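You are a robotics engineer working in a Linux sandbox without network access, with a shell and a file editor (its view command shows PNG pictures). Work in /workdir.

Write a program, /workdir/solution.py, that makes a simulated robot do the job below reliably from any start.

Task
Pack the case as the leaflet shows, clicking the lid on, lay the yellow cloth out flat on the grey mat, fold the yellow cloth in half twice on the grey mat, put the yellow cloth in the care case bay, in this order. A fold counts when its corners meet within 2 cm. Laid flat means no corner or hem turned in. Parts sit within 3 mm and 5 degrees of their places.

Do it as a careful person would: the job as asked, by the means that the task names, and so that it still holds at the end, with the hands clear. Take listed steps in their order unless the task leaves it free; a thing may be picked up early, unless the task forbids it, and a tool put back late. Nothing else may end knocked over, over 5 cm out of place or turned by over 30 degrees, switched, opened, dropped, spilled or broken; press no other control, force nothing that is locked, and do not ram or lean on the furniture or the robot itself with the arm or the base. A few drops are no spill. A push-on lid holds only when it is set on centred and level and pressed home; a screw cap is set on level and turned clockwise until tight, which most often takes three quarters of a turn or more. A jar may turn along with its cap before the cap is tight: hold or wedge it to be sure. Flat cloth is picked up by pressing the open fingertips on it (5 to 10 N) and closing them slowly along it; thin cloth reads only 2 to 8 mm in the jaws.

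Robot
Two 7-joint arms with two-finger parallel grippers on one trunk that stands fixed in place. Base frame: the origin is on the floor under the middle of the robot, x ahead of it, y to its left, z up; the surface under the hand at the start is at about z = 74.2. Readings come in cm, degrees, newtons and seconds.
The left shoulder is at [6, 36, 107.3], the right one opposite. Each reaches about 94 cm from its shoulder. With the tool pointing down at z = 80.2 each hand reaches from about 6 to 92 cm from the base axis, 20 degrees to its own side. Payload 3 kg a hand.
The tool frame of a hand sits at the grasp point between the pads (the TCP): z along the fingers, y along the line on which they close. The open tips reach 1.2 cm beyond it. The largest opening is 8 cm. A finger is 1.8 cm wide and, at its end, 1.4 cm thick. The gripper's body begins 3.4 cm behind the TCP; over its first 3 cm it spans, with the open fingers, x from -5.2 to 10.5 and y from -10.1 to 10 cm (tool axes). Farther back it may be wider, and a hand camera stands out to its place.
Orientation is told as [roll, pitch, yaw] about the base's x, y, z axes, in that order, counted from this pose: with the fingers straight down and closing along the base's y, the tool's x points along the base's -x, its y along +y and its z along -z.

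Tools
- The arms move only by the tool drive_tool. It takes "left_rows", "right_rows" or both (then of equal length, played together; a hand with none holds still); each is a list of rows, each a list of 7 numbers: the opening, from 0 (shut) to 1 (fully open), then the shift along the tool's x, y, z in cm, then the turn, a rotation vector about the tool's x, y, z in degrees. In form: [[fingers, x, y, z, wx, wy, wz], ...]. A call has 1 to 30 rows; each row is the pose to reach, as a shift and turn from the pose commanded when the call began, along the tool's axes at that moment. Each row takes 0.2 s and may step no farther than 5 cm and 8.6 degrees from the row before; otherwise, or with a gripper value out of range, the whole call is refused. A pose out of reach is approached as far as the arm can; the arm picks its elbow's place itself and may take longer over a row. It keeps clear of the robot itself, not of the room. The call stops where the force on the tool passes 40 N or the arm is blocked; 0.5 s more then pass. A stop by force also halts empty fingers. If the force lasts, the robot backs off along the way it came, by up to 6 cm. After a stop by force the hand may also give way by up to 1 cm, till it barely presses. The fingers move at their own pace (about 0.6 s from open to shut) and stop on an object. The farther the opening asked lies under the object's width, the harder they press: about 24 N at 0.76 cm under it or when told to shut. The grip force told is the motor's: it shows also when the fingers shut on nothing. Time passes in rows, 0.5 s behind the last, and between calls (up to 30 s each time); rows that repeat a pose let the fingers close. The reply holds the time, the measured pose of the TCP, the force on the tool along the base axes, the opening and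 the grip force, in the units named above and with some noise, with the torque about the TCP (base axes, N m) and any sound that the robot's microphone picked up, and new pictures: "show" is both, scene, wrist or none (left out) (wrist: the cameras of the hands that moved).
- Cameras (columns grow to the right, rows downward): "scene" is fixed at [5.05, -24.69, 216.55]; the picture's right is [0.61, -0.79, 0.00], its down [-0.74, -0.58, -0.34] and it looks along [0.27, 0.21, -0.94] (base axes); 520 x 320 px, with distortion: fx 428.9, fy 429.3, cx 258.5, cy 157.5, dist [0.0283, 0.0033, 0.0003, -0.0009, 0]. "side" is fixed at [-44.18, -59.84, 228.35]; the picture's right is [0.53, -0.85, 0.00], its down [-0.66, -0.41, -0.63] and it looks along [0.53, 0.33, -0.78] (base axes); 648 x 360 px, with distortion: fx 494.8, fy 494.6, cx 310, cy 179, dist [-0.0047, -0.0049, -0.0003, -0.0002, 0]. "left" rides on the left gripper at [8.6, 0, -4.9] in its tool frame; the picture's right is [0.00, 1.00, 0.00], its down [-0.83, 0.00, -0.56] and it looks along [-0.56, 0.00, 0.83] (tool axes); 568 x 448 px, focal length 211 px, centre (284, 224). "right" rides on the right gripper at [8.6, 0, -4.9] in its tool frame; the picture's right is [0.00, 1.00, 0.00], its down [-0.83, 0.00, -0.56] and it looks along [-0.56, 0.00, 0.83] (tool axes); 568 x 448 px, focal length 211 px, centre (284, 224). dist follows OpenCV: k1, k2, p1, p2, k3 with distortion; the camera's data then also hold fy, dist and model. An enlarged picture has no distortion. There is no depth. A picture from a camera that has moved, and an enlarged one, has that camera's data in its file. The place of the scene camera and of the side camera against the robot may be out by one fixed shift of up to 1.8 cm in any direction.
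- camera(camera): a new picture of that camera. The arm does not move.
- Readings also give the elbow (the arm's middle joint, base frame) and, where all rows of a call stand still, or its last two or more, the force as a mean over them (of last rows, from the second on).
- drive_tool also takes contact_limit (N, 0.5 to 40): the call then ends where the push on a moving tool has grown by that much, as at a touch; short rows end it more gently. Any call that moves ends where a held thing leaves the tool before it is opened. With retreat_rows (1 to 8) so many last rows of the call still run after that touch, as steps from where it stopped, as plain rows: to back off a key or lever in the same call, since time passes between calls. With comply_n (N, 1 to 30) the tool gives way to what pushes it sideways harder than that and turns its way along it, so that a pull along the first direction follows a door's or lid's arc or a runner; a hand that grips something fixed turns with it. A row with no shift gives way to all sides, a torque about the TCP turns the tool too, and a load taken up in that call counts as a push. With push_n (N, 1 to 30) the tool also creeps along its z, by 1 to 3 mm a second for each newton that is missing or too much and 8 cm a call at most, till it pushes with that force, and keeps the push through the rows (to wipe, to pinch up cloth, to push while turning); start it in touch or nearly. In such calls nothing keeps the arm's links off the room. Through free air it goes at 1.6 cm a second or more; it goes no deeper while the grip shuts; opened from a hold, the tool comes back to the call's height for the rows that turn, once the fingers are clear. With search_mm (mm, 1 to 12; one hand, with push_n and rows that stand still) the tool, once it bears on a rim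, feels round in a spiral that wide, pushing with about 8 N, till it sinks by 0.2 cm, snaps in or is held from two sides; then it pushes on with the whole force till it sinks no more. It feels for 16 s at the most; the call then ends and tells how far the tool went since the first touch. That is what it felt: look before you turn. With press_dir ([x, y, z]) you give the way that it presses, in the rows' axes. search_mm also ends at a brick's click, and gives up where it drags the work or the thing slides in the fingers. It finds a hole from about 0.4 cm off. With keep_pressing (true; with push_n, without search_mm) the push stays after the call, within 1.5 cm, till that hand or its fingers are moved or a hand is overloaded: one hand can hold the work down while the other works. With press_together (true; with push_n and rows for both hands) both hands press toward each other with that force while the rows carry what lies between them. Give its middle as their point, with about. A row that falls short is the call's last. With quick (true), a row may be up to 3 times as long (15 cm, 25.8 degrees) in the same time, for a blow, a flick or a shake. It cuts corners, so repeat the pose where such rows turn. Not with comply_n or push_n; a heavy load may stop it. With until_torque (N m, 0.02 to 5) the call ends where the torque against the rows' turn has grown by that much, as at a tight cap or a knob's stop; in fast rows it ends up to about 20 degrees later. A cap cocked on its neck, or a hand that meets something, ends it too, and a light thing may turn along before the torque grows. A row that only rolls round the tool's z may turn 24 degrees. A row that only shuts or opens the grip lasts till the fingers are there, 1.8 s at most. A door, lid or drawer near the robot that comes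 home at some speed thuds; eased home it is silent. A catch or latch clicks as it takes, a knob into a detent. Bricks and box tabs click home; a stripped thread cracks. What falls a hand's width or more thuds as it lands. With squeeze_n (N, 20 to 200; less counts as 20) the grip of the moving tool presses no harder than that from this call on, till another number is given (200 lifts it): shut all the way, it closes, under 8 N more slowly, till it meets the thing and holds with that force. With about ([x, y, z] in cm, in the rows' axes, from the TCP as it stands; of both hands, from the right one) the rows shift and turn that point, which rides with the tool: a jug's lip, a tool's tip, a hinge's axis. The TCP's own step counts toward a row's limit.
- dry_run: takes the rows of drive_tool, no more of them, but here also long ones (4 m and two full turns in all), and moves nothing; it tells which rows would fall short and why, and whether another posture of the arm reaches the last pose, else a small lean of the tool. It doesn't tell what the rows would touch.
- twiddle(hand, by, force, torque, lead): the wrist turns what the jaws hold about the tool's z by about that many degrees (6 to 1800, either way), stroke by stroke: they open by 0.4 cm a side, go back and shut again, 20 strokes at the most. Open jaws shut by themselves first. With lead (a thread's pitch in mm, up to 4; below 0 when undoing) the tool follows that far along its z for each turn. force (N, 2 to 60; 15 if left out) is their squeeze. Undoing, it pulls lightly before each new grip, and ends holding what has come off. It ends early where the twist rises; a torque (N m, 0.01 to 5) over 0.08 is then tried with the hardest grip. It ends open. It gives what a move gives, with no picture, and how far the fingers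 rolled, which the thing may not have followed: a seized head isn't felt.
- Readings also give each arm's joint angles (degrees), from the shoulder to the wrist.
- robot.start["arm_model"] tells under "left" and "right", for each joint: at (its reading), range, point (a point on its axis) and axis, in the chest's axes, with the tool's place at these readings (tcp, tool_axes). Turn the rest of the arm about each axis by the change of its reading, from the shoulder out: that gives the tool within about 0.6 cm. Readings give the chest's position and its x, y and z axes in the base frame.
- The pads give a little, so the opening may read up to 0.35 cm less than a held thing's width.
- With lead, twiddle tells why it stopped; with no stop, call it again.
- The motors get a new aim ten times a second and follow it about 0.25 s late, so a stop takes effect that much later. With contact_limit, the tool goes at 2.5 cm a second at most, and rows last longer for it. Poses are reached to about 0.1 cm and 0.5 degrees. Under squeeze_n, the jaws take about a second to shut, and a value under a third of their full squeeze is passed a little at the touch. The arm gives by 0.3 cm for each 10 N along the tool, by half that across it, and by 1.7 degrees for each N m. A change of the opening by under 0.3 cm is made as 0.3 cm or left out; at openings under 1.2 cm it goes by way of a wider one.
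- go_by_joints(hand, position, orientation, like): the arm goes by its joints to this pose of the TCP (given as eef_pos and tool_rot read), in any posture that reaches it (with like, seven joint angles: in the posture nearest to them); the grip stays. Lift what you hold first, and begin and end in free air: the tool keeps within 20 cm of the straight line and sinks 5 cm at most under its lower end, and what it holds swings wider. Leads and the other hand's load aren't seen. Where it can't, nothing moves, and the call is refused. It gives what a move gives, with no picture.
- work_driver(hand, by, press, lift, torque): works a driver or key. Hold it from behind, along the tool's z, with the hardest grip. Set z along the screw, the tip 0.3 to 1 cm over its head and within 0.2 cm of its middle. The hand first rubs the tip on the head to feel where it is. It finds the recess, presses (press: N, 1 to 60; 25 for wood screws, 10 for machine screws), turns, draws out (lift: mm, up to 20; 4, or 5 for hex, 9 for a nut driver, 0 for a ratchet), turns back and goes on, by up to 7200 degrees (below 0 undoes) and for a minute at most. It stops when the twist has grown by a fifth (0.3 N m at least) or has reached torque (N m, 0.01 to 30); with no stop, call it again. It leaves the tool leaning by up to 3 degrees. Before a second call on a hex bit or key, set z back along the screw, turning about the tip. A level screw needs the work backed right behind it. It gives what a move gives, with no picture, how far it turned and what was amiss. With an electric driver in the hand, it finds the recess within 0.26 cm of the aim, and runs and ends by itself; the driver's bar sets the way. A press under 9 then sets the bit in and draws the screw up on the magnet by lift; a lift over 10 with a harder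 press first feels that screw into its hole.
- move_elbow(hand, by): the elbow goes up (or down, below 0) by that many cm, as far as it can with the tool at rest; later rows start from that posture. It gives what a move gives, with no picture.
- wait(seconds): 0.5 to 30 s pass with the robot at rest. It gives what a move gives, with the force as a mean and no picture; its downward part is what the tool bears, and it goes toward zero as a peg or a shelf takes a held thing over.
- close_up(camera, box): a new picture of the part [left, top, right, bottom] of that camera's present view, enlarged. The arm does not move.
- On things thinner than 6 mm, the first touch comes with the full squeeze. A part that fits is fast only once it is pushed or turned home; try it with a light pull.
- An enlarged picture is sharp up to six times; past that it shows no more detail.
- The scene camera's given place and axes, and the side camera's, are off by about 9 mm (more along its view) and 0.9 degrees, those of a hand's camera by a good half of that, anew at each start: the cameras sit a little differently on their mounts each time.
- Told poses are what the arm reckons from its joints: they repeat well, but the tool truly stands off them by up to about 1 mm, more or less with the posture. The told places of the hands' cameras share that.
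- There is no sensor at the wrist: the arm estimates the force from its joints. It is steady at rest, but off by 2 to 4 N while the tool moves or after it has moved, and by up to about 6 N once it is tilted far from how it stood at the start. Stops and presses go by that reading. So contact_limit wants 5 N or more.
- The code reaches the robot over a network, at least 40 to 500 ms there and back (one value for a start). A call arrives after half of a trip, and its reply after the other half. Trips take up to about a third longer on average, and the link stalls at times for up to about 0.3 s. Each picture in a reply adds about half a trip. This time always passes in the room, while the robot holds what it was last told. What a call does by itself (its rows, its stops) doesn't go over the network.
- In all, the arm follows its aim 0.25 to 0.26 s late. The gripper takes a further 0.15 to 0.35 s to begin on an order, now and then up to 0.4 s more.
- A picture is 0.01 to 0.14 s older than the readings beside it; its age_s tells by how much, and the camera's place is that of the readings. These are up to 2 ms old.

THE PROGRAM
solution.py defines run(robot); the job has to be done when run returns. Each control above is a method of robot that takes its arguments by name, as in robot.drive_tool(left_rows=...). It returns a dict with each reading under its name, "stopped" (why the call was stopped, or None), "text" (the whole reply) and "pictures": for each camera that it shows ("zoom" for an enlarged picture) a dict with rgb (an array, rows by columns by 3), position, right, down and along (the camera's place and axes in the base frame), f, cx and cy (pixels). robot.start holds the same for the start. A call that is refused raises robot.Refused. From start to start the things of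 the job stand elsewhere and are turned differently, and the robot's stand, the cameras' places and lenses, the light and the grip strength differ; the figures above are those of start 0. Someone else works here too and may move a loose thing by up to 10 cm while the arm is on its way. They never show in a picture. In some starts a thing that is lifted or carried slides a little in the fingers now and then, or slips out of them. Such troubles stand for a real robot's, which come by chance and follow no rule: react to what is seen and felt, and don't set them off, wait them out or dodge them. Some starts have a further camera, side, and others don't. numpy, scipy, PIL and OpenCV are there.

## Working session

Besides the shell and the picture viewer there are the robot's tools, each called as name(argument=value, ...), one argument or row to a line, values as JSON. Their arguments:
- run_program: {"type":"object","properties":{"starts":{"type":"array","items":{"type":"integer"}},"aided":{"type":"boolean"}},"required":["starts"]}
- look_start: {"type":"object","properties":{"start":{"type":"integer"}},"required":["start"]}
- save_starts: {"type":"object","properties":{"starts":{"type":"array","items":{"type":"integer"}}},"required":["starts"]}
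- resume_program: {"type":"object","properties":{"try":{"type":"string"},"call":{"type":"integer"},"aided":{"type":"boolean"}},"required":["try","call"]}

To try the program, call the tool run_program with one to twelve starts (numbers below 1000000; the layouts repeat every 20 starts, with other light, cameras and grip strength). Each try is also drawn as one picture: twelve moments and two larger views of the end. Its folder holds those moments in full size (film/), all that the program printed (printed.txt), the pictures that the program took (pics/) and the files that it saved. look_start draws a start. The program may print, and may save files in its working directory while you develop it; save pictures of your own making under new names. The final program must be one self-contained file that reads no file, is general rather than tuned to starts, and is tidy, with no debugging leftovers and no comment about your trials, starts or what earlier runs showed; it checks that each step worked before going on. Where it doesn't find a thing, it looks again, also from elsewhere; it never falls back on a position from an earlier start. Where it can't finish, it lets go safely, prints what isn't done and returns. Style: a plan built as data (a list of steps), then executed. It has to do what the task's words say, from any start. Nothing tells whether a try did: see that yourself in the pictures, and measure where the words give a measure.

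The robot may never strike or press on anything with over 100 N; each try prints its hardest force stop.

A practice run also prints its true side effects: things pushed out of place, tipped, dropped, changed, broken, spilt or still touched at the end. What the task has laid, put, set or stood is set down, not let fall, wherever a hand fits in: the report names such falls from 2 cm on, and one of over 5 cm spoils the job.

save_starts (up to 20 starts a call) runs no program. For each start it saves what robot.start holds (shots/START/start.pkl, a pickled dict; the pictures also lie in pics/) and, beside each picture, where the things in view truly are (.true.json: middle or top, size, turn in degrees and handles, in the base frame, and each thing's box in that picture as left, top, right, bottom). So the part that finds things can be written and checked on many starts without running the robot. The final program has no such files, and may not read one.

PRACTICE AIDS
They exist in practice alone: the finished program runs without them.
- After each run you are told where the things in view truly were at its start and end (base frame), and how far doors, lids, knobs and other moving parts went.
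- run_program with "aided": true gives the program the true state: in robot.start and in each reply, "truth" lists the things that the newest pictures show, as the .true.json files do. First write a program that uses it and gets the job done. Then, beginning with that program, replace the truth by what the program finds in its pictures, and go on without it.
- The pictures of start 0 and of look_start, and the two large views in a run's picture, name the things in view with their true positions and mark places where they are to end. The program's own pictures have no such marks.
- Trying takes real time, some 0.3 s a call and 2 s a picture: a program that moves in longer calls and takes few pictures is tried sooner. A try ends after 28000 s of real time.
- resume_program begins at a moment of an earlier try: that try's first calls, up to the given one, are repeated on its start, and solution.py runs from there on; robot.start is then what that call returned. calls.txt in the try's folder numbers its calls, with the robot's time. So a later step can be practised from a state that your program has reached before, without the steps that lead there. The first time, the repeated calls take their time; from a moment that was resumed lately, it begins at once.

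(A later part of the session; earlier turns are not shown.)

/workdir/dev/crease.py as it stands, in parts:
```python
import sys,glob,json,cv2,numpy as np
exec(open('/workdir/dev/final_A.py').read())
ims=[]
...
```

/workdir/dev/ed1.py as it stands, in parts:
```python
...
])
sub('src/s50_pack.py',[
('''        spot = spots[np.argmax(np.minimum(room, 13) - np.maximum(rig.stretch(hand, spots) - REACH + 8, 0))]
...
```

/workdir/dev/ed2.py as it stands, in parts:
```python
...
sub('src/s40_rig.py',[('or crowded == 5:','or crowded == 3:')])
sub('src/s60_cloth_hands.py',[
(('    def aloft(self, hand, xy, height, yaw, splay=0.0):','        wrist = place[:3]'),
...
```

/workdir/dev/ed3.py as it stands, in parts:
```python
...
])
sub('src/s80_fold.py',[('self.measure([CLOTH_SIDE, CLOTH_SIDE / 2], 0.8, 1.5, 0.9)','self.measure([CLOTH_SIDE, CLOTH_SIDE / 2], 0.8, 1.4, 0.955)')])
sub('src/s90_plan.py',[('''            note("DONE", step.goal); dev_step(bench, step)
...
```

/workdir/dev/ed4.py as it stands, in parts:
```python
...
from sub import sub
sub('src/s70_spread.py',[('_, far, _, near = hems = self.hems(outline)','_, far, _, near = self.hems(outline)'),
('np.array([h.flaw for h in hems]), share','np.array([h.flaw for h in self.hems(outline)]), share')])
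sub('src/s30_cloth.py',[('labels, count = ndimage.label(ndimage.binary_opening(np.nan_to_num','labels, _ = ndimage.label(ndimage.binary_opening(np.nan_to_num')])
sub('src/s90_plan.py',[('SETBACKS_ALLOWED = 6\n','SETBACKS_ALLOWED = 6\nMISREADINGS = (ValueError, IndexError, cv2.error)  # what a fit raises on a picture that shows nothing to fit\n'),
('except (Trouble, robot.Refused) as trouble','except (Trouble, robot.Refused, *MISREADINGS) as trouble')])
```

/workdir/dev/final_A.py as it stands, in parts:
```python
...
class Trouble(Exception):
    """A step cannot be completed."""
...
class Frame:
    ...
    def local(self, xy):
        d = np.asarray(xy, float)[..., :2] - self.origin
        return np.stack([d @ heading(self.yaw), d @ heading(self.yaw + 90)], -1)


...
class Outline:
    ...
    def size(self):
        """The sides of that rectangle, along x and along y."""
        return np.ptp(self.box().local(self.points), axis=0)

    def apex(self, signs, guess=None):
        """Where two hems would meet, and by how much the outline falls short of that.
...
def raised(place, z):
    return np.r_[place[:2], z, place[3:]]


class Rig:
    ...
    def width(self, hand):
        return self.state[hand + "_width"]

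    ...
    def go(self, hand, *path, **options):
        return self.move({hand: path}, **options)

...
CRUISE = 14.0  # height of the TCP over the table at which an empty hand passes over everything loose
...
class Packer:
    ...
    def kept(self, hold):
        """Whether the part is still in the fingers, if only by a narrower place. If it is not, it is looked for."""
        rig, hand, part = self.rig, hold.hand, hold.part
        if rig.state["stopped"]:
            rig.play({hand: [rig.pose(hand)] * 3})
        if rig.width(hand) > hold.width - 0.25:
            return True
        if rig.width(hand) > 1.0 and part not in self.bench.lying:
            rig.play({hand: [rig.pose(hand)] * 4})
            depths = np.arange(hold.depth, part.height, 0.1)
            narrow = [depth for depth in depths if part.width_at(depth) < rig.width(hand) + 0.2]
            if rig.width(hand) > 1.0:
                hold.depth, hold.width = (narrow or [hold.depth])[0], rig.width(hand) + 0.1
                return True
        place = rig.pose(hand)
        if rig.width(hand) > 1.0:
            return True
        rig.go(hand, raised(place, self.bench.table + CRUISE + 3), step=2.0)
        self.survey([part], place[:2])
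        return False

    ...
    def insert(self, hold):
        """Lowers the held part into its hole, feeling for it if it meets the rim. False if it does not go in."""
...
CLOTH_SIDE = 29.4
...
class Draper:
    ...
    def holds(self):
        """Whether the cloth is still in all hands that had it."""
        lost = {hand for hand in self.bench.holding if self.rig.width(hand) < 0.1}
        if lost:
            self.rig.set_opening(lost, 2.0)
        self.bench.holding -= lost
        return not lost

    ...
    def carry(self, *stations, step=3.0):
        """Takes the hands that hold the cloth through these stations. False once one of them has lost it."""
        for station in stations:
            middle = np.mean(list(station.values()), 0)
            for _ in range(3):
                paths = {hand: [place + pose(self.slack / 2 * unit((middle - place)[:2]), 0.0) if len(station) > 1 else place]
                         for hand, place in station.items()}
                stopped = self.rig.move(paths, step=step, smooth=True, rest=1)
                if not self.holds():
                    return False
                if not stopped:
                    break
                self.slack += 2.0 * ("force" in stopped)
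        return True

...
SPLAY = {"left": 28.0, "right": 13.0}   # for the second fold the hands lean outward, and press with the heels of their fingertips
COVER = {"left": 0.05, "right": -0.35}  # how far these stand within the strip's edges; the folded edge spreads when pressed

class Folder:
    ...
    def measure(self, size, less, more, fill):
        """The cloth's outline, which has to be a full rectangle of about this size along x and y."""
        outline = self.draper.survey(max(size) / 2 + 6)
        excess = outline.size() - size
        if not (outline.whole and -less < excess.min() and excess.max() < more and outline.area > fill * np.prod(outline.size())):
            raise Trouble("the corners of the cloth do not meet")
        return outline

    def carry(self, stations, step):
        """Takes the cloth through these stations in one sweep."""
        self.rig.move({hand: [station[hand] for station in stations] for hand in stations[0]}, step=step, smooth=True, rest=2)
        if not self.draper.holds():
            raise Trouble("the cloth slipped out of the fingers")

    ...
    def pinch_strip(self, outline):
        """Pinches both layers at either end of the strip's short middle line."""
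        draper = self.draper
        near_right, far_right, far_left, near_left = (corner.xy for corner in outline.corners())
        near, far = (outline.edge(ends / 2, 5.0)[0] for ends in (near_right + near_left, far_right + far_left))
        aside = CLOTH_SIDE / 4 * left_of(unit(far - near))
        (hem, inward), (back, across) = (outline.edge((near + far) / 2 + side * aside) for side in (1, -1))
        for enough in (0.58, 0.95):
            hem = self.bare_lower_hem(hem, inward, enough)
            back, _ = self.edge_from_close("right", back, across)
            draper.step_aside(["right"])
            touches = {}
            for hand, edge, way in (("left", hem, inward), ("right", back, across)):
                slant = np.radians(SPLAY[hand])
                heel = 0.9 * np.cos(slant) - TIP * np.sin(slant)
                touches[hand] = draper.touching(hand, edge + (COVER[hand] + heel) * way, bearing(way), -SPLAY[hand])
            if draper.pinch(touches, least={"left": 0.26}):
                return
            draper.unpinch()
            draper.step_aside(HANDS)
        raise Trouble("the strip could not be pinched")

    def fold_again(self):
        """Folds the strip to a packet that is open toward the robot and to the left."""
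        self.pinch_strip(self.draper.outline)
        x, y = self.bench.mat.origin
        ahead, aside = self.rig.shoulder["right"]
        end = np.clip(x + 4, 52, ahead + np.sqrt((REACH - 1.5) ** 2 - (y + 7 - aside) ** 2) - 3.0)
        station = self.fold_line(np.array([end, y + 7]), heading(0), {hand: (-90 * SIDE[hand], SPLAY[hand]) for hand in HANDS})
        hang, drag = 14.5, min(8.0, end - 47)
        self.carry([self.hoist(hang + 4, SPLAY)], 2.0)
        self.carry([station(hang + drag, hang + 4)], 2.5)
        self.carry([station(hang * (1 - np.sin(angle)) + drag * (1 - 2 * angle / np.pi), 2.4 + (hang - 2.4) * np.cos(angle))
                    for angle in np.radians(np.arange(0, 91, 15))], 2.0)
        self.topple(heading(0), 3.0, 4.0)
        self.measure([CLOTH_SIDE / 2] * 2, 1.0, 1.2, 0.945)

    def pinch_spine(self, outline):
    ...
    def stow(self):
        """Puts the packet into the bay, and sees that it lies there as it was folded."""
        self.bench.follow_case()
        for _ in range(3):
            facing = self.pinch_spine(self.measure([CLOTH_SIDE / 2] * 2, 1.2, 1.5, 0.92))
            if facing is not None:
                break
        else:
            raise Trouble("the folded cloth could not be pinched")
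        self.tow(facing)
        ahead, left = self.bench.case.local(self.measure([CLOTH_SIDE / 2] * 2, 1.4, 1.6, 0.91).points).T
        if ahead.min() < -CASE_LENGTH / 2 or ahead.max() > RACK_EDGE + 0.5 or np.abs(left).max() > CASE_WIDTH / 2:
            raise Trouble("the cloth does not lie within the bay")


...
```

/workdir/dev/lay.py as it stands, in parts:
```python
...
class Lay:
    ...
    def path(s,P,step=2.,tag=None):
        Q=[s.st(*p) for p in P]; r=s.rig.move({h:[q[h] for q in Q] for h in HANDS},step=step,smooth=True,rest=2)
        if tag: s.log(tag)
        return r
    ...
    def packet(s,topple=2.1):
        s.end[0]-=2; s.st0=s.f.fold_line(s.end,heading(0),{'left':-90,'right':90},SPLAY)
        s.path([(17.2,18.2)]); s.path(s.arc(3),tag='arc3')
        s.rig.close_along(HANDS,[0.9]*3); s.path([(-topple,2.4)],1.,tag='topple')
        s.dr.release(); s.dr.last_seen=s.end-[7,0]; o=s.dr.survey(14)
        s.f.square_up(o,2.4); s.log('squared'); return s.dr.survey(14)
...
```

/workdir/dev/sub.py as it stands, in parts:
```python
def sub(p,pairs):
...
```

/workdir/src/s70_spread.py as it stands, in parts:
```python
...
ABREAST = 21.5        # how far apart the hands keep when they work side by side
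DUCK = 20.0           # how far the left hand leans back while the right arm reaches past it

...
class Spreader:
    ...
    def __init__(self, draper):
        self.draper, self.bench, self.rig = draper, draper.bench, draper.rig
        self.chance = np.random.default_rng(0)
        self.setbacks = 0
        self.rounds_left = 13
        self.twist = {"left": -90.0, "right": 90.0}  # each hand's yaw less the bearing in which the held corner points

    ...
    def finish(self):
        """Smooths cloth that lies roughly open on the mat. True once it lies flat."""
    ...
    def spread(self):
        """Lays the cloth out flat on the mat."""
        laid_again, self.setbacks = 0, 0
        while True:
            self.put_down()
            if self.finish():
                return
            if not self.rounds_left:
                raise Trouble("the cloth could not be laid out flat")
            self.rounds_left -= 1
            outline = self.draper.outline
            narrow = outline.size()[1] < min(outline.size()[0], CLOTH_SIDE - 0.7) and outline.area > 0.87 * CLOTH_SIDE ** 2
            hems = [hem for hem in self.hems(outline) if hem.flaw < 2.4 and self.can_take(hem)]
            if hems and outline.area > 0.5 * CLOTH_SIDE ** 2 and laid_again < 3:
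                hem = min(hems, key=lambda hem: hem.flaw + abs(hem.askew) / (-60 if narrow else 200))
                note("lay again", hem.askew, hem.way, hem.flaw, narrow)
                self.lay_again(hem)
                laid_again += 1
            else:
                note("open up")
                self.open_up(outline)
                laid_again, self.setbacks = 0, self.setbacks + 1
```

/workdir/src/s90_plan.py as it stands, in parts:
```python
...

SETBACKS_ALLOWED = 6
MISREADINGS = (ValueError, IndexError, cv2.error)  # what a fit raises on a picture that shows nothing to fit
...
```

View /workdir/v/crease.png

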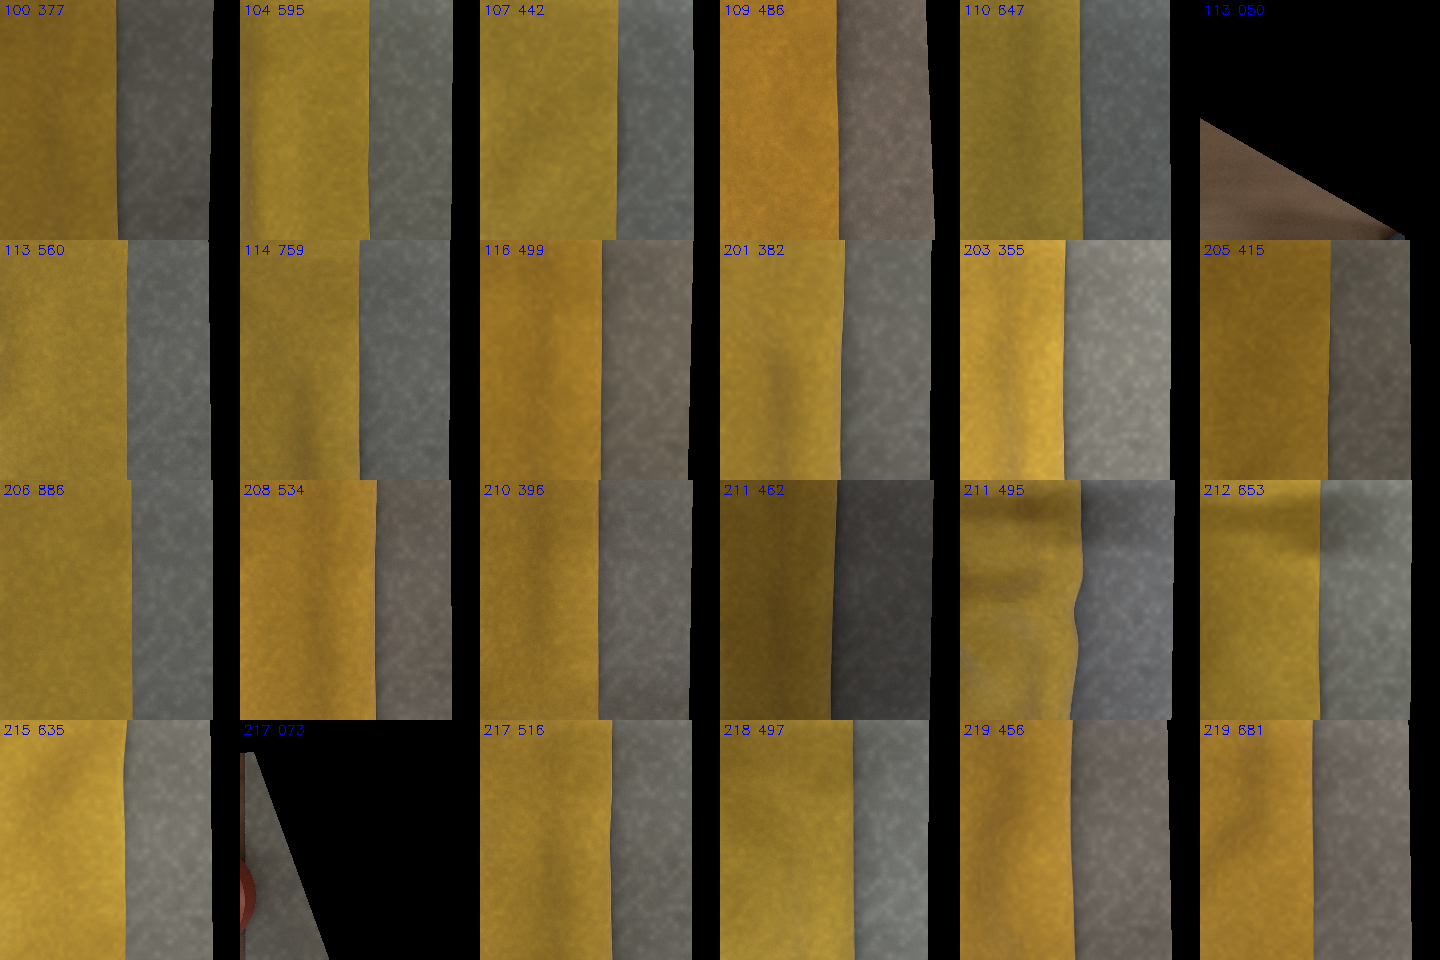

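```bash
cd /workdir && cp -r src dev/src_A && cat > dev/ed5.py <<'EOF'
import sys; sys.path.insert(0,'/workdir/dev')
from sub import sub
sub('src/s80_fold.py',[
('COVER = {"left": 0.05, "right": -0.35}','COVER = {"left": 0.05, "right": -0.42}'),
('''        self.draper, self.bench, self.rig = draper, draper.bench, draper.rig

''','''        self.draper, self.bench, self.rig = draper, draper.bench, draper.rig
        self.fresh_starts = 3  # how often a packet that only just passes may still be done over

'''),
('''    def carry(self, stations, step):
''','''    def insist(self, neat, complaint):
        """The outline cannot show how the inner layers lie, so a packet that is not neat is done over."""
        if not neat and self.fresh_starts:
            self.fresh_starts -= 1
            raise Trouble(complaint)

    def carry(self, stations, step):
'''),
('        for enough in (0.58, 0.95):\n','        for enough, thinnest in ((0.58, 0.175), (0.9, 0.13)):\n'),
('least={"left": 0.26}','least={"left": 0.26, "right": thinnest}'),
('''        self.measure([CLOTH_SIDE / 2] * 2, 1.0, 1.2, 0.945)
''','''        _, short = self.measure([CLOTH_SIDE / 2] * 2, 1.0, 1.2, 0.945).apex(np.array([1, -1]))
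        self.insist(short < 0.65, "the cloth has puckered where the folds cross")
'''),
('''        ahead, left = self.bench.case.local(self.measure([CLOTH_SIDE / 2] * 2, 1.4, 1.6, 0.91).points).T
''','''        packet = self.measure([CLOTH_SIDE / 2] * 2, 1.4, 1.6, 0.91)
        self.insist(packet.size().max() < CLOTH_SIDE / 2 + 1.2, "the layers of the cloth have shifted")
        ahead, left = self.bench.case.local(packet.points).T
'''),
])
sub('src/s70_spread.py',[
('        self.rounds_left = 13\n','        self.rounds_left = ROUNDS\n'),
('DUCK = 20.0 ','ROUNDS = 12           # how often in a row the cloth is taken up before the robot gives up\nDUCK = 20.0 '),
('''            if self.finish():
                return
''','''            if self.finish():
                self.rounds_left = ROUNDS
                return
'''),
])
sub('src/s60_cloth_hands.py',[
('''                if not self.holds():
                    return False
''','''                if not self.holds():
                    print("The cloth slipped out of the fingers.")
                    return False
''')])
sub('src/s50_pack.py',[
('''            if rig.width(hand) > 1.0:
                hold.depth''','''            if rig.width(hand) > 1.0:
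                print(f"The {part.name} slid in the fingers.")
                hold.depth'''),
('''        rig.go(hand, raised(place, self.bench.table + CRUISE + 3), step=2.0)
''','''        print(f"The {part.name} slipped out of the fingers.")
        rig.go(hand, raised(place, self.bench.table + CRUISE + 3), step=2.0)
''')])
sub('src/s90_plan.py',[('SETBACKS_ALLOWED = 6','SETBACKS_ALLOWED = 9')])
EOF
python3 dev/ed5.py; dev/mkfull.sh && python3 dev/mock.py '[(56,-8)]' x 2>&1 | tail -2; python3 dev/final.py; python3 -c "import solution" && cp solution.py dev/final_B.py; diff dev/final_A.py dev/final_B.py
```

```text
True
ok 715.8999999999999
undefined []
unused ['_', '__init__']
attr unused set()
2323 lines; longest 134
1311a1312
>                 print(f"The {part.name} slid in the fingers.")
1316a1318
>         print(f"The {part.name} slipped out of the fingers.")
1675a1678
>                     print("The cloth slipped out of the fingers.")
1713a1717
> ROUNDS = 12           # how often in a row the cloth is taken up before the robot gives up
1744c1748
<         self.rounds_left = 13
---
>         self.rounds_left = ROUNDS
2064a2069
>                 self.rounds_left = ROUNDS
2084c2089
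< COVER = {"left": 0.05, "right": -0.35}  # how far these stand within the strip's edges; the folded edge spreads when pressed
---
> COVER = {"left": 0.05, "right": -0.42}  # how far these stand within the strip's edges; the folded edge spreads when pressed
2091a2097
>         self.fresh_starts = 3  # how often a packet that only just passes may still be done over
2100a2107,2112
>     def insist(self, neat, complaint):
>         """The outline cannot show how the inner layers lie, so a packet that is not neat is done over."""
>         if not neat and self.fresh_starts:
>             self.fresh_starts -= 1
>             raise Trouble(complaint)
> 
2178c2190
<         for enough in (0.58, 0.95):
---
>         for enough, thinnest in ((0.58, 0.175), (0.9, 0.13)):
2187c2199
<             if draper.pinch(touches, least={"left": 0.26}):
---
>             if draper.pinch(touches, least={"left": 0.26, "right": thinnest}):
2206c2218,2219
<         self.measure([CLOTH_SIDE / 2] * 2, 1.0, 1.2, 0.945)
---
>         _, short = self.measure([CLOTH_SIDE / 2] * 2, 1.0, 1.2, 0.945).apex(np.array([1, -1]))
>         self.insist(short < 0.65, "the cloth has puckered where the folds cross")
2255c2268,2270
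<         ahead, left = self.bench.case.local(self.measure([CLOTH_SIDE / 2] * 2, 1.4, 1.6, 0.91).points).T
---
>         packet = self.measure([CLOTH_SIDE / 2] * 2, 1.4, 1.6, 0.91)
>         self.insist(packet.size().max() < CLOTH_SIDE / 2 + 1.2, "the layers of the cloth have shifted")
>         ahead, left = self.bench.case.local(packet.points).T
2262c2277
< SETBACKS_ALLOWED = 6
---
> SETBACKS_ALLOWED = 9
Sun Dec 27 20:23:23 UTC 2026
```

```bash
cd /workdir && ls && cmp solution.py dev/final_B.py && echo same && wc -l solution.py && python3 -c "import solution; print('ok')"
```

```text
__pycache__
dev
pics
runs
shots
solution.py
src
src_bak_1020
src_bak_1135
start0
v
same
2323 solution.py
ok
```

run_program(
  starts=[300,302,304,307,309,313,314,316,301,318,317,308],
  aided=false,
)

```text
start 300: the program ran to its end; ended at 854 s after 396 calls; force stops 0; side effects: none; picture: runs/113_start300/film.png
truly, at the start (base frame, cm): polish bottle middle [37.8, 37.2, 78.4], turned -79.0 degrees; wax tin middle [44.9, 41.0, 75.8], turned 169.0 degrees; rouge stick middle [46.4, 23.5, 77.0], turned -100.0 degrees; wax brush middle [54.3, 19.7, 77.8], turned 28.0 degrees; red lid middle [35.2, 18.0, 74.6], turned -126.0 degrees; yellow cloth middle [58.6, 31.5, 75.8], its own corners [[55.6, 42.4, 74.1], [55.5, 33.3, 74.1], [69.1, 23.7, 74.1], [48.5, 27.6, 74.1]], 30% lying open; grey mat top [51.0, -3.5, 74.2], turned -90.0 degrees; care case bay top [44.1, -36.0, 74.6], turned -90.0 degrees; leaflet middle [79.4, -28.9, 87.3], turned -107.0 degrees; pine care case middle [48.0, -36.0, 75.7], turned -90.0 degrees
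truly, at the end (base frame, cm): polish bottle middle [58.0, -27.5, 78.9], turned -79.0 degrees; wax tin middle [58.1, -33.9, 76.4], turned -40.0 degrees; rouge stick middle [58.0, -40.1, 77.6], turned -101.0 degrees; wax brush middle [57.9, -45.0, 78.4], turned 68.0 degrees; red lid middle [58.1, -33.9, 77.9], turned -127.0 degrees; yellow cloth middle [44.5, -36.4, 74.9], its own corners [[52.0, -29.5, 74.7], [51.3, -29.8, 74.9], [51.6, -30.1, 74.7], [51.2, -29.6, 74.7]], 26% lying open; grey mat top [51.0, -3.5, 74.2], turned -90.0 degrees; care case bay top [44.1, -36.0, 74.6], turned -90.0 degrees; pine care case middle [48.0, -36.0, 75.7], turned -90.0 degrees
Done: find the mat and calibrate the cameras.
Done: find the case.
Done: find the parts.
Done: pack the wax tin.
Done: pack the red lid.
Done: pack the polish bottle.
Done: pack the rouge stick.
Done: pack the wax brush.
Done: lay the cloth out flat on the mat.
Done: fold the cloth in half.
Done: fold the cloth in half again.
Done: put the cloth in the bay.
The job is done.

start 302: the program ran to its end; ended at 1731 s after 893 calls; force stops 0; side effects: none; picture: runs/113_start302/film.png
truly, at the start (base frame, cm): polish bottle middle [33.0, 26.7, 78.4], turned -7.0 degrees; wax tin middle [34.6, 38.3, 75.8], turned -123.0 degrees; rouge stick middle [49.3, 21.5, 77.0], turned -122.0 degrees; wax brush middle [46.2, 16.4, 77.8], turned -159.0 degrees; red lid middle [36.5, 18.3, 74.6], turned -36.0 degrees; yellow cloth middle [63.1, 24.0, 75.8], its own corners [[60.5, 36.4, 74.1], [61.2, 27.0, 74.1], [71.1, 18.2, 74.1], [72.2, 18.9, 74.1]], 23% lying open; grey mat top [51.0, -8.5, 74.2], turned -90.0 degrees; care case bay top [44.1, -41.0, 74.6], turned -90.0 degrees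; pine care case middle [48.0, -41.0, 75.7], turned -90.0 degrees
truly, at the end (base frame, cm): polish bottle middle [58.5, -32.5, 78.9], turned -13.0 degrees; wax tin middle [58.4, -39.2, 76.4], turned -128.0 degrees; rouge stick middle [58.2, -45.2, 77.6], turned -123.0 degrees; wax brush middle [58.0, -50.1, 78.4], turned 170.0 degrees; red lid middle [58.4, -39.2, 77.9], turned -136.0 degrees; yellow cloth middle [44.5, -41.7, 74.9], its own corners [[51.2, -34.5, 75.2], [51.2, -34.6, 75.1], [51.2, -34.6, 74.8], [49.3, -36.6, 74.7]], 27% lying open; grey mat top [51.0, -8.5, 74.2], turned -90.0 degrees; care case bay top [44.3, -40.9, 74.6], turned -91.0 degrees; pine care case middle [48.2, -40.9, 75.7], turned -91.0 degrees
Done: find the mat and calibrate the cameras.
Done: find the case.
Done: find the parts.
Done: pack the wax tin.
Done: pack the red lid.
Done: pack the polish bottle.
Done: pack the rouge stick.
Done: pack the wax brush.
Done: lay the cloth out flat on the mat.
Done: fold the cloth in half.
Could not fold the cloth in half again: the corners of the cloth do not meet.
Done: lay the cloth out flat on the mat.
Done: fold the cloth in half.
Done: fold the cloth in half again.
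Done: put the cloth in the bay.
The job is done.

start 304: the program ran to its end; ended at 1186 s after 558 calls; force stops 3, the hardest at 40 N; side effects: none; picture: runs/113_start304/film.png
truly, at the start (base frame, cm): polish bottle middle [34.4, 31.2, 78.4], turned 96.0 degrees; wax tin middle [31.8, 9.9, 75.8], turned 87.0 degrees; rouge stick middle [53.9, 8.3, 77.0], turned 69.0 degrees; wax brush middle [47.4, 15.8, 77.8], turned -155.0 degrees; red lid middle [39.7, 13.4, 74.6], turned 93.0 degrees; yellow cloth middle [60.4, 19.4, 76.1], its own corners [[56.4, 30.2, 74.1], [56.3, 20.6, 74.6], [70.2, 15.6, 74.1], [53.8, 10.5, 74.1]], 25% lying open; grey mat top [51.0, -13.5, 74.2], turned -90.0 degrees; care case bay top [44.1, -46.0, 74.6], turned -90.0 degrees; leaflet middle [80.3, -47.4, 87.3], turned -93.0 degrees; pine care case middle [48.0, -46.0, 75.7], turned -90.0 degrees
truly, at the end (base frame, cm): polish bottle middle [58.0, -37.4, 78.9], turned 97.0 degrees; wax tin middle [58.0, -44.1, 76.4], turned 87.0 degrees; rouge stick middle [57.9, -50.1, 77.6], turned 31.0 degrees; wax brush middle [58.0, -55.0, 78.4], turned -155.0 degrees; red lid middle [58.0, -44.1, 77.9], turned 74.0 degrees; yellow cloth middle [44.3, -46.6, 74.9], its own corners [[50.9, -40.1, 74.7], [50.6, -39.7, 74.7], [51.0, -39.8, 74.7], [50.9, -40.0, 74.9]], 26% lying open; grey mat top [51.0, -13.5, 74.2], turned -90.0 degrees; care case bay top [44.1, -46.0, 74.6], turned -90.0 degrees; pine care case middle [48.0, -46.0, 75.7], turned -90.0 degrees
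Done: find the mat and calibrate the cameras.
Done: find the case.
Done: find the parts.
Done: pack the wax tin.
Done: pack the red lid.
Done: pack the polish bottle.
Done: pack the rouge stick.
Done: pack the wax brush.
Done: lay the cloth out flat on the mat.
Done: fold the cloth in half.
Done: fold the cloth in half again.
Done: put the cloth in the bay.
The job is done.

start 307: the program ran to its end; ended at 795 s after 340 calls; force stops 0; side effects: none; picture: runs/113_start307/film.png
truly, at the start (base frame, cm): polish bottle middle [48.6, 26.4, 78.4], turned -12.0 degrees; wax tin middle [39.9, 26.3, 75.8], turned -112.0 degrees; rouge stick middle [38.8, 17.7, 77.0], turned 88.0 degrees; wax brush middle [34.3, 15.6, 77.8], turned 32.0 degrees; red lid middle [45.8, 41.5, 74.6], turned -20.0 degrees; yellow cloth middle [63.3, 24.8, 76.2], its own corners [[57.9, 35.3, 74.1], [60.0, 25.9, 74.9], [75.4, 21.8, 74.1], [55.6, 17.6, 74.1]], 28% lying open; grey mat top [51.0, -8.5, 74.2], turned -90.0 degrees; care case bay top [44.1, -41.0, 74.6], turned -90.0 degrees; leaflet middle [81.9, -17.5, 87.3], turned -88.0 degrees; pine care case middle [48.0, -41.0, 75.7], turned -90.0 degrees
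truly, at the end (base frame, cm): polish bottle middle [57.9, -32.4, 78.9], turned -11.0 degrees; wax tin middle [58.1, -39.0, 76.4], turned -92.0 degrees; rouge stick middle [58.0, -45.0, 77.6], turned 79.0 degrees; wax brush middle [57.9, -50.0, 78.4], turned 32.0 degrees; red lid middle [58.1, -39.0, 77.9], turned -20.0 degrees; yellow cloth middle [44.4, -41.4, 74.9], its own corners [[51.5, -34.6, 74.7], [51.1, -34.5, 74.8], [51.3, -34.8, 74.7], [51.0, -34.5, 74.7]], 26% lying open; grey mat top [51.0, -8.5, 74.2], turned -90.0 degrees; care case bay top [44.1, -41.0, 74.6], turned -90.0 degrees; pine care case middle [48.0, -41.0, 75.7], turned -90.0 degrees
Done: find the mat and calibrate the cameras.
Done: find the case.
Done: find the parts.
Done: pack the wax tin.
Done: pack the red lid.
The polish bottle slid in the fingers.
Done: pack the polish bottle.
Done: pack the rouge stick.
Done: pack the wax brush.
Done: lay the cloth out flat on the mat.
Done: fold the cloth in half.
Done: fold the cloth in half again.
Done: put the cloth in the bay.
The job is done.

start 309: the program ran to its end; ended at 1182 s after 503 calls; force stops 0; side effects: none; picture: runs/113_start309/film.png
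truly, at the start (base frame, cm): polish bottle middle [40.4, 23.8, 78.4], turned 100.0 degrees; wax tin middle [47.0, 28.5, 75.8], turned -73.0 degrees; rouge stick middle [34.4, 29.4, 77.0], turned -168.0 degrees; wax brush middle [43.3, 14.0, 77.8], turned 32.0 degrees; red lid middle [34.7, 15.5, 74.6], turned -28.0 degrees; yellow cloth middle [60.4, 25.2, 75.9], its own corners [[56.3, 37.2, 74.6], [55.5, 27.4, 74.9], [69.6, 20.4, 74.1], [68.9, 21.9, 74.1]], 23% lying open; grey mat top [51.0, -8.5, 74.2], turned -90.0 degrees; care case bay top [44.1, -41.0, 74.6], turned -90.0 degrees; leaflet middle [79.9, -34.2, 87.3], turned -104.0 degrees; pine care case middle [48.0, -41.0, 75.7], turned -90.0 degrees
truly, at the end (base frame, cm): polish bottle middle [58.0, -32.4, 78.9], turned 100.0 degrees; wax tin middle [58.1, -38.9, 76.4], turned 67.0 degrees; rouge stick middle [58.0, -45.0, 77.6], turned -168.0 degrees; wax brush middle [58.0, -49.9, 78.4], turned 34.0 degrees; red lid middle [58.1, -38.9, 77.9], turned -55.0 degrees; yellow cloth middle [44.2, -41.5, 74.9], its own corners [[51.1, -34.6, 75.0], [49.1, -36.5, 75.0], [51.1, -34.9, 74.7], [51.0, -34.7, 74.7]], 26% lying open; grey mat top [51.0, -8.5, 74.2], turned -90.0 degrees; care case bay top [44.1, -41.0, 74.6], turned -90.0 degrees; pine care case middle [48.0, -41.0, 75.7], turned -90.0 degrees
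Done: find the mat and calibrate the cameras.
Done: find the case.
Done: find the parts.
The wax tin slipped out of the fingers.
The wax tin slipped out of the fingers.
Done: pack the wax tin.
Done: pack the red lid.
Done: pack the polish bottle.
Done: pack the rouge stick.
Done: pack the wax brush.
Done: lay the cloth out flat on the mat.
Done: fold the cloth in half.
Done: fold the cloth in half again.
Done: put the cloth in the bay.
The job is done.

start 313: the program ran to its end; ended at 1320 s after 624 calls; force stops 1, the hardest at 40 N; side effects: none; picture: runs/113_start313/film.png
truly, at the start (base frame, cm): polish bottle middle [32.5, 25.7, 78.4], turned 39.0 degrees; wax tin middle [42.6, 24.5, 75.8], turned -93.0 degrees; rouge stick middle [42.9, 16.0, 77.0], turned -110.0 degrees; wax brush middle [37.6, 39.8, 77.8], turned 138.0 degrees; red lid middle [32.1, 14.4, 74.6], turned -24.0 degrees; yellow cloth middle [58.2, 23.9, 75.8], its own corners [[57.1, 35.4, 74.1], [58.5, 25.4, 74.1], [68.5, 18.0, 74.1], [52.2, 15.5, 74.2]], 31% lying open; grey mat top [51.0, -8.5, 74.2], turned -90.0 degrees; care case bay top [44.1, -41.0, 74.6], turned -90.0 degrees; leaflet middle [82.8, -30.1, 87.3], turned -88.0 degrees; pine care case middle [48.0, -41.0, 75.7], turned -90.0 degrees
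truly, at the end (base frame, cm): polish bottle middle [58.1, -32.4, 78.9], turned 27.0 degrees; wax tin middle [58.1, -39.0, 76.4], turned -139.0 degrees; rouge stick middle [58.1, -45.2, 77.6], turned -101.0 degrees; wax brush middle [58.0, -50.0, 78.4], turned 126.0 degrees; red lid middle [58.1, -39.0, 77.9], turned -74.0 degrees; yellow cloth middle [44.2, -41.6, 74.9], its own corners [[51.3, -34.6, 75.1], [49.2, -36.4, 75.0], [51.2, -35.2, 74.7], [51.1, -34.5, 74.7]], 27% lying open; grey mat top [51.0, -8.5, 74.2], turned -90.0 degrees; care case bay top [44.1, -41.0, 74.6], turned -90.0 degrees; pine care case middle [48.1, -41.0, 75.7], turned -90.0 degrees
Done: find the mat and calibrate the cameras.
Done: find the case.
Done: find the parts.
The wax tin slipped out of the fingers.
Done: pack the wax tin.
Done: pack the red lid.
Done: pack the polish bottle.
Done: pack the rouge stick.
Done: pack the wax brush.
Done: lay the cloth out flat on the mat.
Done: fold the cloth in half.
Could not fold the cloth in half again: the corners of the cloth do not meet.
Done: lay the cloth out flat on the mat.
Done: fold the cloth in half.
Done: fold the cloth in half again.
Done: put the cloth in the bay.
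The job is done.

start 314: the program ran to its end; ended at 1100 s after 515 calls; force stops 0; side effects: none; picture: runs/113_start314/film.png
truly, at the start (base frame, cm): polish bottle middle [61.4, 19.0, 78.4], turned -78.0 degrees; wax tin middle [58.3, 42.4, 75.8], turned 151.0 degrees; rouge stick middle [41.6, 20.0, 77.0], turned 90.0 degrees; wax brush middle [42.4, 35.5, 77.8], turned -171.0 degrees; red lid middle [53.9, 25.4, 74.6], turned 148.0 degrees; yellow cloth middle [72.9, 28.5, 76.0], its own corners [[71.7, 40.2, 74.3], [69.9, 31.4, 74.7], [82.1, 23.0, 74.1], [63.7, 22.4, 74.1]], 28% lying open; grey mat top [61.0, -3.5, 74.2], turned -90.0 degrees; care case bay top [54.1, -36.0, 74.6], turned -90.0 degrees; pine care case middle [58.0, -36.0, 75.7], turned -90.0 degrees
truly, at the end (base frame, cm): polish bottle middle [68.1, -27.4, 78.9], turned -93.0 degrees; wax tin middle [68.0, -34.0, 76.4], turned 151.0 degrees; rouge stick middle [68.0, -40.1, 77.6], turned 90.0 degrees; wax brush middle [68.0, -45.0, 78.4], turned -172.0 degrees; red lid middle [68.0, -34.0, 77.9], turned -148.0 degrees; yellow cloth middle [54.2, -36.3, 74.9], its own corners [[60.5, -29.3, 75.1], [60.7, -29.0, 74.9], [60.7, -29.0, 74.7], [60.3, -29.0, 74.7]], 26% lying open; grey mat top [61.0, -3.5, 74.2], turned -90.0 degrees; care case bay top [54.1, -36.0, 74.6], turned -90.0 degrees; pine care case middle [58.0, -36.0, 75.7], turned -90.0 degrees
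Done: find the mat and calibrate the cameras.
Done: find the case.
Done: find the parts.
Done: pack the wax tin.
The red lid slipped out of the fingers.
Done: pack the red lid.
Done: pack the polish bottle.
Done: pack the rouge stick.
Done: pack the wax brush.
Done: lay the cloth out flat on the mat.
Done: fold the cloth in half.
Done: fold the cloth in half again.
Done: put the cloth in the bay.
The job is done.

start 316: the program ran to its end; ended at 1069 s after 490 calls; force stops 0; side effects: none; picture: runs/113_start316/film.png
truly, at the start (base frame, cm): polish bottle middle [60.9, 44.8, 78.4], turned -168.0 degrees; wax tin middle [45.1, 44.0, 75.8], turned -49.0 degrees; rouge stick middle [43.5, 20.4, 77.0], turned 33.0 degrees; wax brush middle [61.2, 24.8, 77.8], turned 40.0 degrees; red lid middle [53.7, 29.8, 74.6], turned 140.0 degrees; yellow cloth middle [66.9, 32.5, 75.7], its own corners [[64.1, 42.8, 74.1], [64.6, 33.4, 74.3], [76.2, 25.8, 74.1], [63.0, 25.7, 74.1]], 23% lying open; grey mat top [61.0, -3.5, 74.2], turned -90.0 degrees; care case bay top [54.1, -36.0, 74.6], turned -90.0 degrees; pine care case middle [58.0, -36.0, 75.7], turned -90.0 degrees
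truly, at the end (base frame, cm): polish bottle middle [68.3, -28.1, 78.9], turned -168.0 degrees; wax tin middle [68.2, -34.7, 76.4], turned -49.0 degrees; rouge stick middle [68.0, -40.9, 77.6], turned 33.0 degrees; wax brush middle [68.0, -45.8, 78.4], turned -45.0 degrees; red lid middle [68.2, -34.7, 77.9], turned 179.0 degrees; yellow cloth middle [54.4, -36.8, 74.9], its own corners [[61.7, -29.9, 74.9], [61.1, -30.2, 75.0], [61.4, -30.3, 74.7], [61.3, -29.9, 74.7]], 27% lying open; grey mat top [61.0, -3.5, 74.2], turned -90.0 degrees; care case bay top [54.2, -36.5, 74.6], turned -91.0 degrees; pine care case middle [58.1, -36.6, 75.7], turned -91.0 degrees
Done: find the mat and calibrate the cameras.
Done: find the case.
Done: find the parts.
Done: pack the wax tin.
Done: pack the red lid.
Done: pack the polish bottle.
Done: pack the rouge stick.
Done: pack the wax brush.
Done: lay the cloth out flat on the mat.
Done: fold the cloth in half.
Done: fold the cloth in half again.
Done: put the cloth in the bay.
The job is done.

start 301: the program ran to its end; ended at 748 s after 349 calls; force stops 0; side effects: none; picture: runs/113_start301/film.png
truly, at the start (base frame, cm): polish bottle middle [37.3, 26.9, 78.4], turned 141.0 degrees; wax tin middle [50.1, 24.1, 75.8], turned -174.0 degrees; rouge stick middle [46.9, 15.7, 77.0], turned 0.0 degrees; wax brush middle [57.0, 41.8, 77.8], turned -5.0 degrees; red lid middle [40.0, 19.2, 74.6], turned 136.0 degrees; yellow cloth middle [67.3, 26.6, 75.8], its own corners [[66.8, 38.0, 74.1], [64.7, 29.4, 74.6], [75.9, 17.9, 74.1], [64.3, 23.5, 74.1]], 26% lying open; grey mat top [56.0, -8.5, 74.2], turned -90.0 degrees; care case bay top [49.1, -41.0, 74.6], turned -90.0 degrees; leaflet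 middle [84.8, -26.7, 87.3], turned -101.0 degrees; pine care case middle [53.0, -41.0, 75.7], turned -90.0 degrees
truly, at the end (base frame, cm): polish bottle middle [62.9, -32.3, 78.9], turned 142.0 degrees; wax tin middle [63.0, -38.9, 76.4], turned 56.0 degrees; rouge stick middle [62.9, -45.0, 77.6], turned 0.0 degrees; wax brush middle [62.9, -49.9, 78.4], turned -6.0 degrees; red lid middle [63.0, -38.9, 77.9], turned 156.0 degrees; yellow cloth middle [49.0, -41.6, 74.9], its own corners [[55.7, -33.7, 75.2], [53.8, -36.6, 75.0], [56.1, -34.4, 74.7], [55.6, -34.0, 74.7]], 27% lying open; grey mat top [56.0, -8.5, 74.2], turned -90.0 degrees; care case bay top [49.1, -41.0, 74.6], turned -90.0 degrees; pine care case middle [53.0, -41.0, 75.7], turned -90.0 degrees
Done: find the mat and calibrate the cameras.
Done: find the case.
Done: find the parts.
Done: pack the wax tin.
Done: pack the red lid.
Done: pack the polish bottle.
Done: pack the rouge stick.
Done: pack the wax brush.
Done: lay the cloth out flat on the mat.
Done: fold the cloth in half.
Done: fold the cloth in half again.
Done: put the cloth in the bay.
The job is done.

start 318: the program ran to its end; ended at 945 s after 458 calls; force stops 0; side effects: none; picture: runs/113_start318/film.png
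truly, at the start (base frame, cm): polish bottle middle [55.7, 20.2, 78.4], turned 29.0 degrees; wax tin middle [51.8, 30.8, 75.8], turned 109.0 degrees; rouge stick middle [69.6, 19.0, 77.0], turned 81.0 degrees; wax brush middle [61.9, 39.5, 77.8], turned -44.0 degrees; red lid middle [47.8, 21.3, 74.6], turned -117.0 degrees; yellow cloth middle [72.7, 28.9, 76.0], its own corners [[70.0, 39.7, 74.1], [68.3, 30.1, 74.1], [84.3, 23.8, 74.1], [66.4, 21.4, 74.1]], 28% lying open; grey mat top [66.0, -3.5, 74.2], turned -90.0 degrees; care case bay top [59.1, -36.0, 74.6], turned -90.0 degrees; pine care case middle [63.0, -36.0, 75.7], turned -90.0 degrees; leaflet middle [100.5, -25.2, 87.3], turned -91.0 degrees
truly, at the end (base frame, cm): polish bottle middle [73.0, -27.4, 78.9], turned 29.0 degrees; wax tin middle [73.0, -34.0, 76.4], turned 159.0 degrees; rouge stick middle [72.9, -40.0, 77.6], turned 165.0 degrees; wax brush middle [72.9, -44.9, 78.4], turned -45.0 degrees; red lid middle [73.0, -34.0, 77.9], turned -107.0 degrees; yellow cloth middle [59.1, -36.2, 74.9], its own corners [[65.5, -28.9, 75.2], [65.5, -28.7, 75.1], [65.5, -28.9, 75.0], [65.1, -29.2, 74.7]], 26% lying open; grey mat top [66.0, -3.5, 74.2], turned -90.0 degrees; care case bay top [59.0, -35.9, 74.6], turned -90.0 degrees; pine care case middle [63.0, -36.0, 75.7], turned -90.0 degrees
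Done: find the mat and calibrate the cameras.
Done: find the case.
Done: find the parts.
Done: pack the wax tin.
Done: pack the red lid.
Done: pack the polish bottle.
The rouge stick slipped out of the fingers.
Done: pack the rouge stick.
Done: pack the wax brush.
Done: lay the cloth out flat on the mat.
Done: fold the cloth in half.
Done: fold the cloth in half again.
Done: put the cloth in the bay.
The job is done.

start 317: the program ran to its end; ended at 1673 s after 674 calls; force stops 2, the hardest at 40 N; side effects: none; picture: runs/113_start317/film.png
truly, at the start (base frame, cm): polish bottle middle [51.5, 10.8, 78.4], turned -168.0 degrees; wax tin middle [41.4, 16.4, 75.8], turned 177.0 degrees; rouge stick middle [42.0, 5.8, 77.0], turned -105.0 degrees; wax brush middle [46.0, 28.5, 77.8], turned 4.0 degrees; red lid middle [51.6, 1.6, 74.8], turned 53.0 degrees; yellow cloth middle [67.3, 19.4, 75.7], its own corners [[66.4, 30.3, 74.1], [64.6, 21.1, 74.1], [78.0, 12.3, 74.1], [56.1, 14.6, 74.1]], 33% lying open; grey mat top [61.0, -18.5, 74.2], turned -90.0 degrees; care case bay top [54.1, -51.0, 74.6], turned -90.0 degrees; pine care case middle [58.0, -51.0, 75.7], turned -90.0 degrees; leaflet middle [90.6, -32.6, 87.3], turned -92.0 degrees
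truly, at the end (base frame, cm): polish bottle middle [67.9, -42.4, 78.9], turned -168.0 degrees; wax tin middle [68.0, -49.0, 76.4], turned -162.0 degrees; rouge stick middle [67.9, -55.1, 77.6], turned -104.0 degrees; wax brush middle [68.0, -59.9, 78.4], turned 12.0 degrees; red lid middle [68.0, -49.0, 77.9], turned -57.0 degrees; yellow cloth middle [54.2, -51.2, 74.9], its own corners [[61.0, -44.1, 74.9], [61.1, -44.4, 74.9], [60.7, -44.4, 74.8], [60.7, -44.3, 74.7]], 27% lying open; grey mat top [61.0, -18.5, 74.2], turned -90.0 degrees; care case bay top [54.0, -51.0, 74.6], turned -90.0 degrees; pine care case middle [58.0, -51.0, 75.7], turned -90.0 degrees
Done: find the mat and calibrate the cameras.
Done: find the case.
Done: find the parts.
Done: pack the wax tin.
Done: pack the red lid.
Done: pack the polish bottle.
Done: pack the rouge stick.
Done: pack the wax brush.
Done: lay the cloth out flat on the mat.
Done: fold the cloth in half.
Could not fold the cloth in half again: the cloth has puckered where the folds cross.
Done: lay the cloth out flat on the mat.
Done: fold the cloth in half.
Done: fold the cloth in half again.
Done: put the cloth in the bay.
The job is done.

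start 308: the program ran to its end; ended at 2695 s after 1104 calls; force stops 1, the hardest at 40 N; side effects: none; picture: runs/113_start308/film.png
truly, at the start (base frame, cm): polish bottle middle [39.2, 32.9, 78.4], turned -4.0 degrees; wax tin middle [33.6, 7.4, 75.8], turned 56.0 degrees; rouge stick middle [29.1, 17.1, 77.0], turned -134.0 degrees; wax brush middle [47.7, 32.6, 77.8], turned -133.0 degrees; red lid middle [42.6, 18.6, 74.6], turned -93.0 degrees; yellow cloth middle [57.7, 19.0, 76.3], its own corners [[51.4, 28.2, 74.1], [56.8, 20.8, 74.3], [68.1, 16.8, 74.1], [57.9, 16.8, 81.8]], 21% lying open; grey mat top [46.0, -13.5, 74.2], turned -90.0 degrees; care case bay top [39.1, -46.0, 74.6], turned -90.0 degrees; leaflet middle [77.4, -39.4, 87.3], turned -101.0 degrees; pine care case middle [43.0, -46.0, 75.7], turned -90.0 degrees
truly, at the end (base frame, cm): polish bottle middle [53.0, -37.3, 78.9], turned -5.0 degrees; wax tin middle [53.1, -43.9, 76.4], turned 56.0 degrees; rouge stick middle [53.0, -50.0, 77.6], turned -124.0 degrees; wax brush middle [53.0, -55.0, 78.4], turned -124.0 degrees; red lid middle [53.1, -43.9, 77.9], turned -92.0 degrees; yellow cloth middle [39.3, -44.8, 74.9], its own corners [[46.1, -38.8, 74.7], [45.9, -37.8, 74.7], [46.0, -38.0, 74.8], [43.8, -40.3, 75.1]], 27% lying open; grey mat top [46.0, -13.5, 74.2], turned -90.0 degrees; care case bay top [39.1, -46.0, 74.6], turned -90.0 degrees; pine care case middle [43.0, -46.0, 75.7], turned -90.0 degrees
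Done: find the mat and calibrate the cameras.
Done: find the case.
Done: find the parts.
Done: pack the wax tin.
Done: pack the red lid.
Done: pack the polish bottle.
Done: pack the rouge stick.
Done: pack the wax brush.
Done: lay the cloth out flat on the mat.
Done: fold the cloth in half.
Could not fold the cloth in half again: the corners of the cloth do not meet.
The cloth slipped out of the fingers.
Done: lay the cloth out flat on the mat.
Done: fold the cloth in half.
Done: fold the cloth in half again.
Done: put the cloth in the bay.
The job is done.
```

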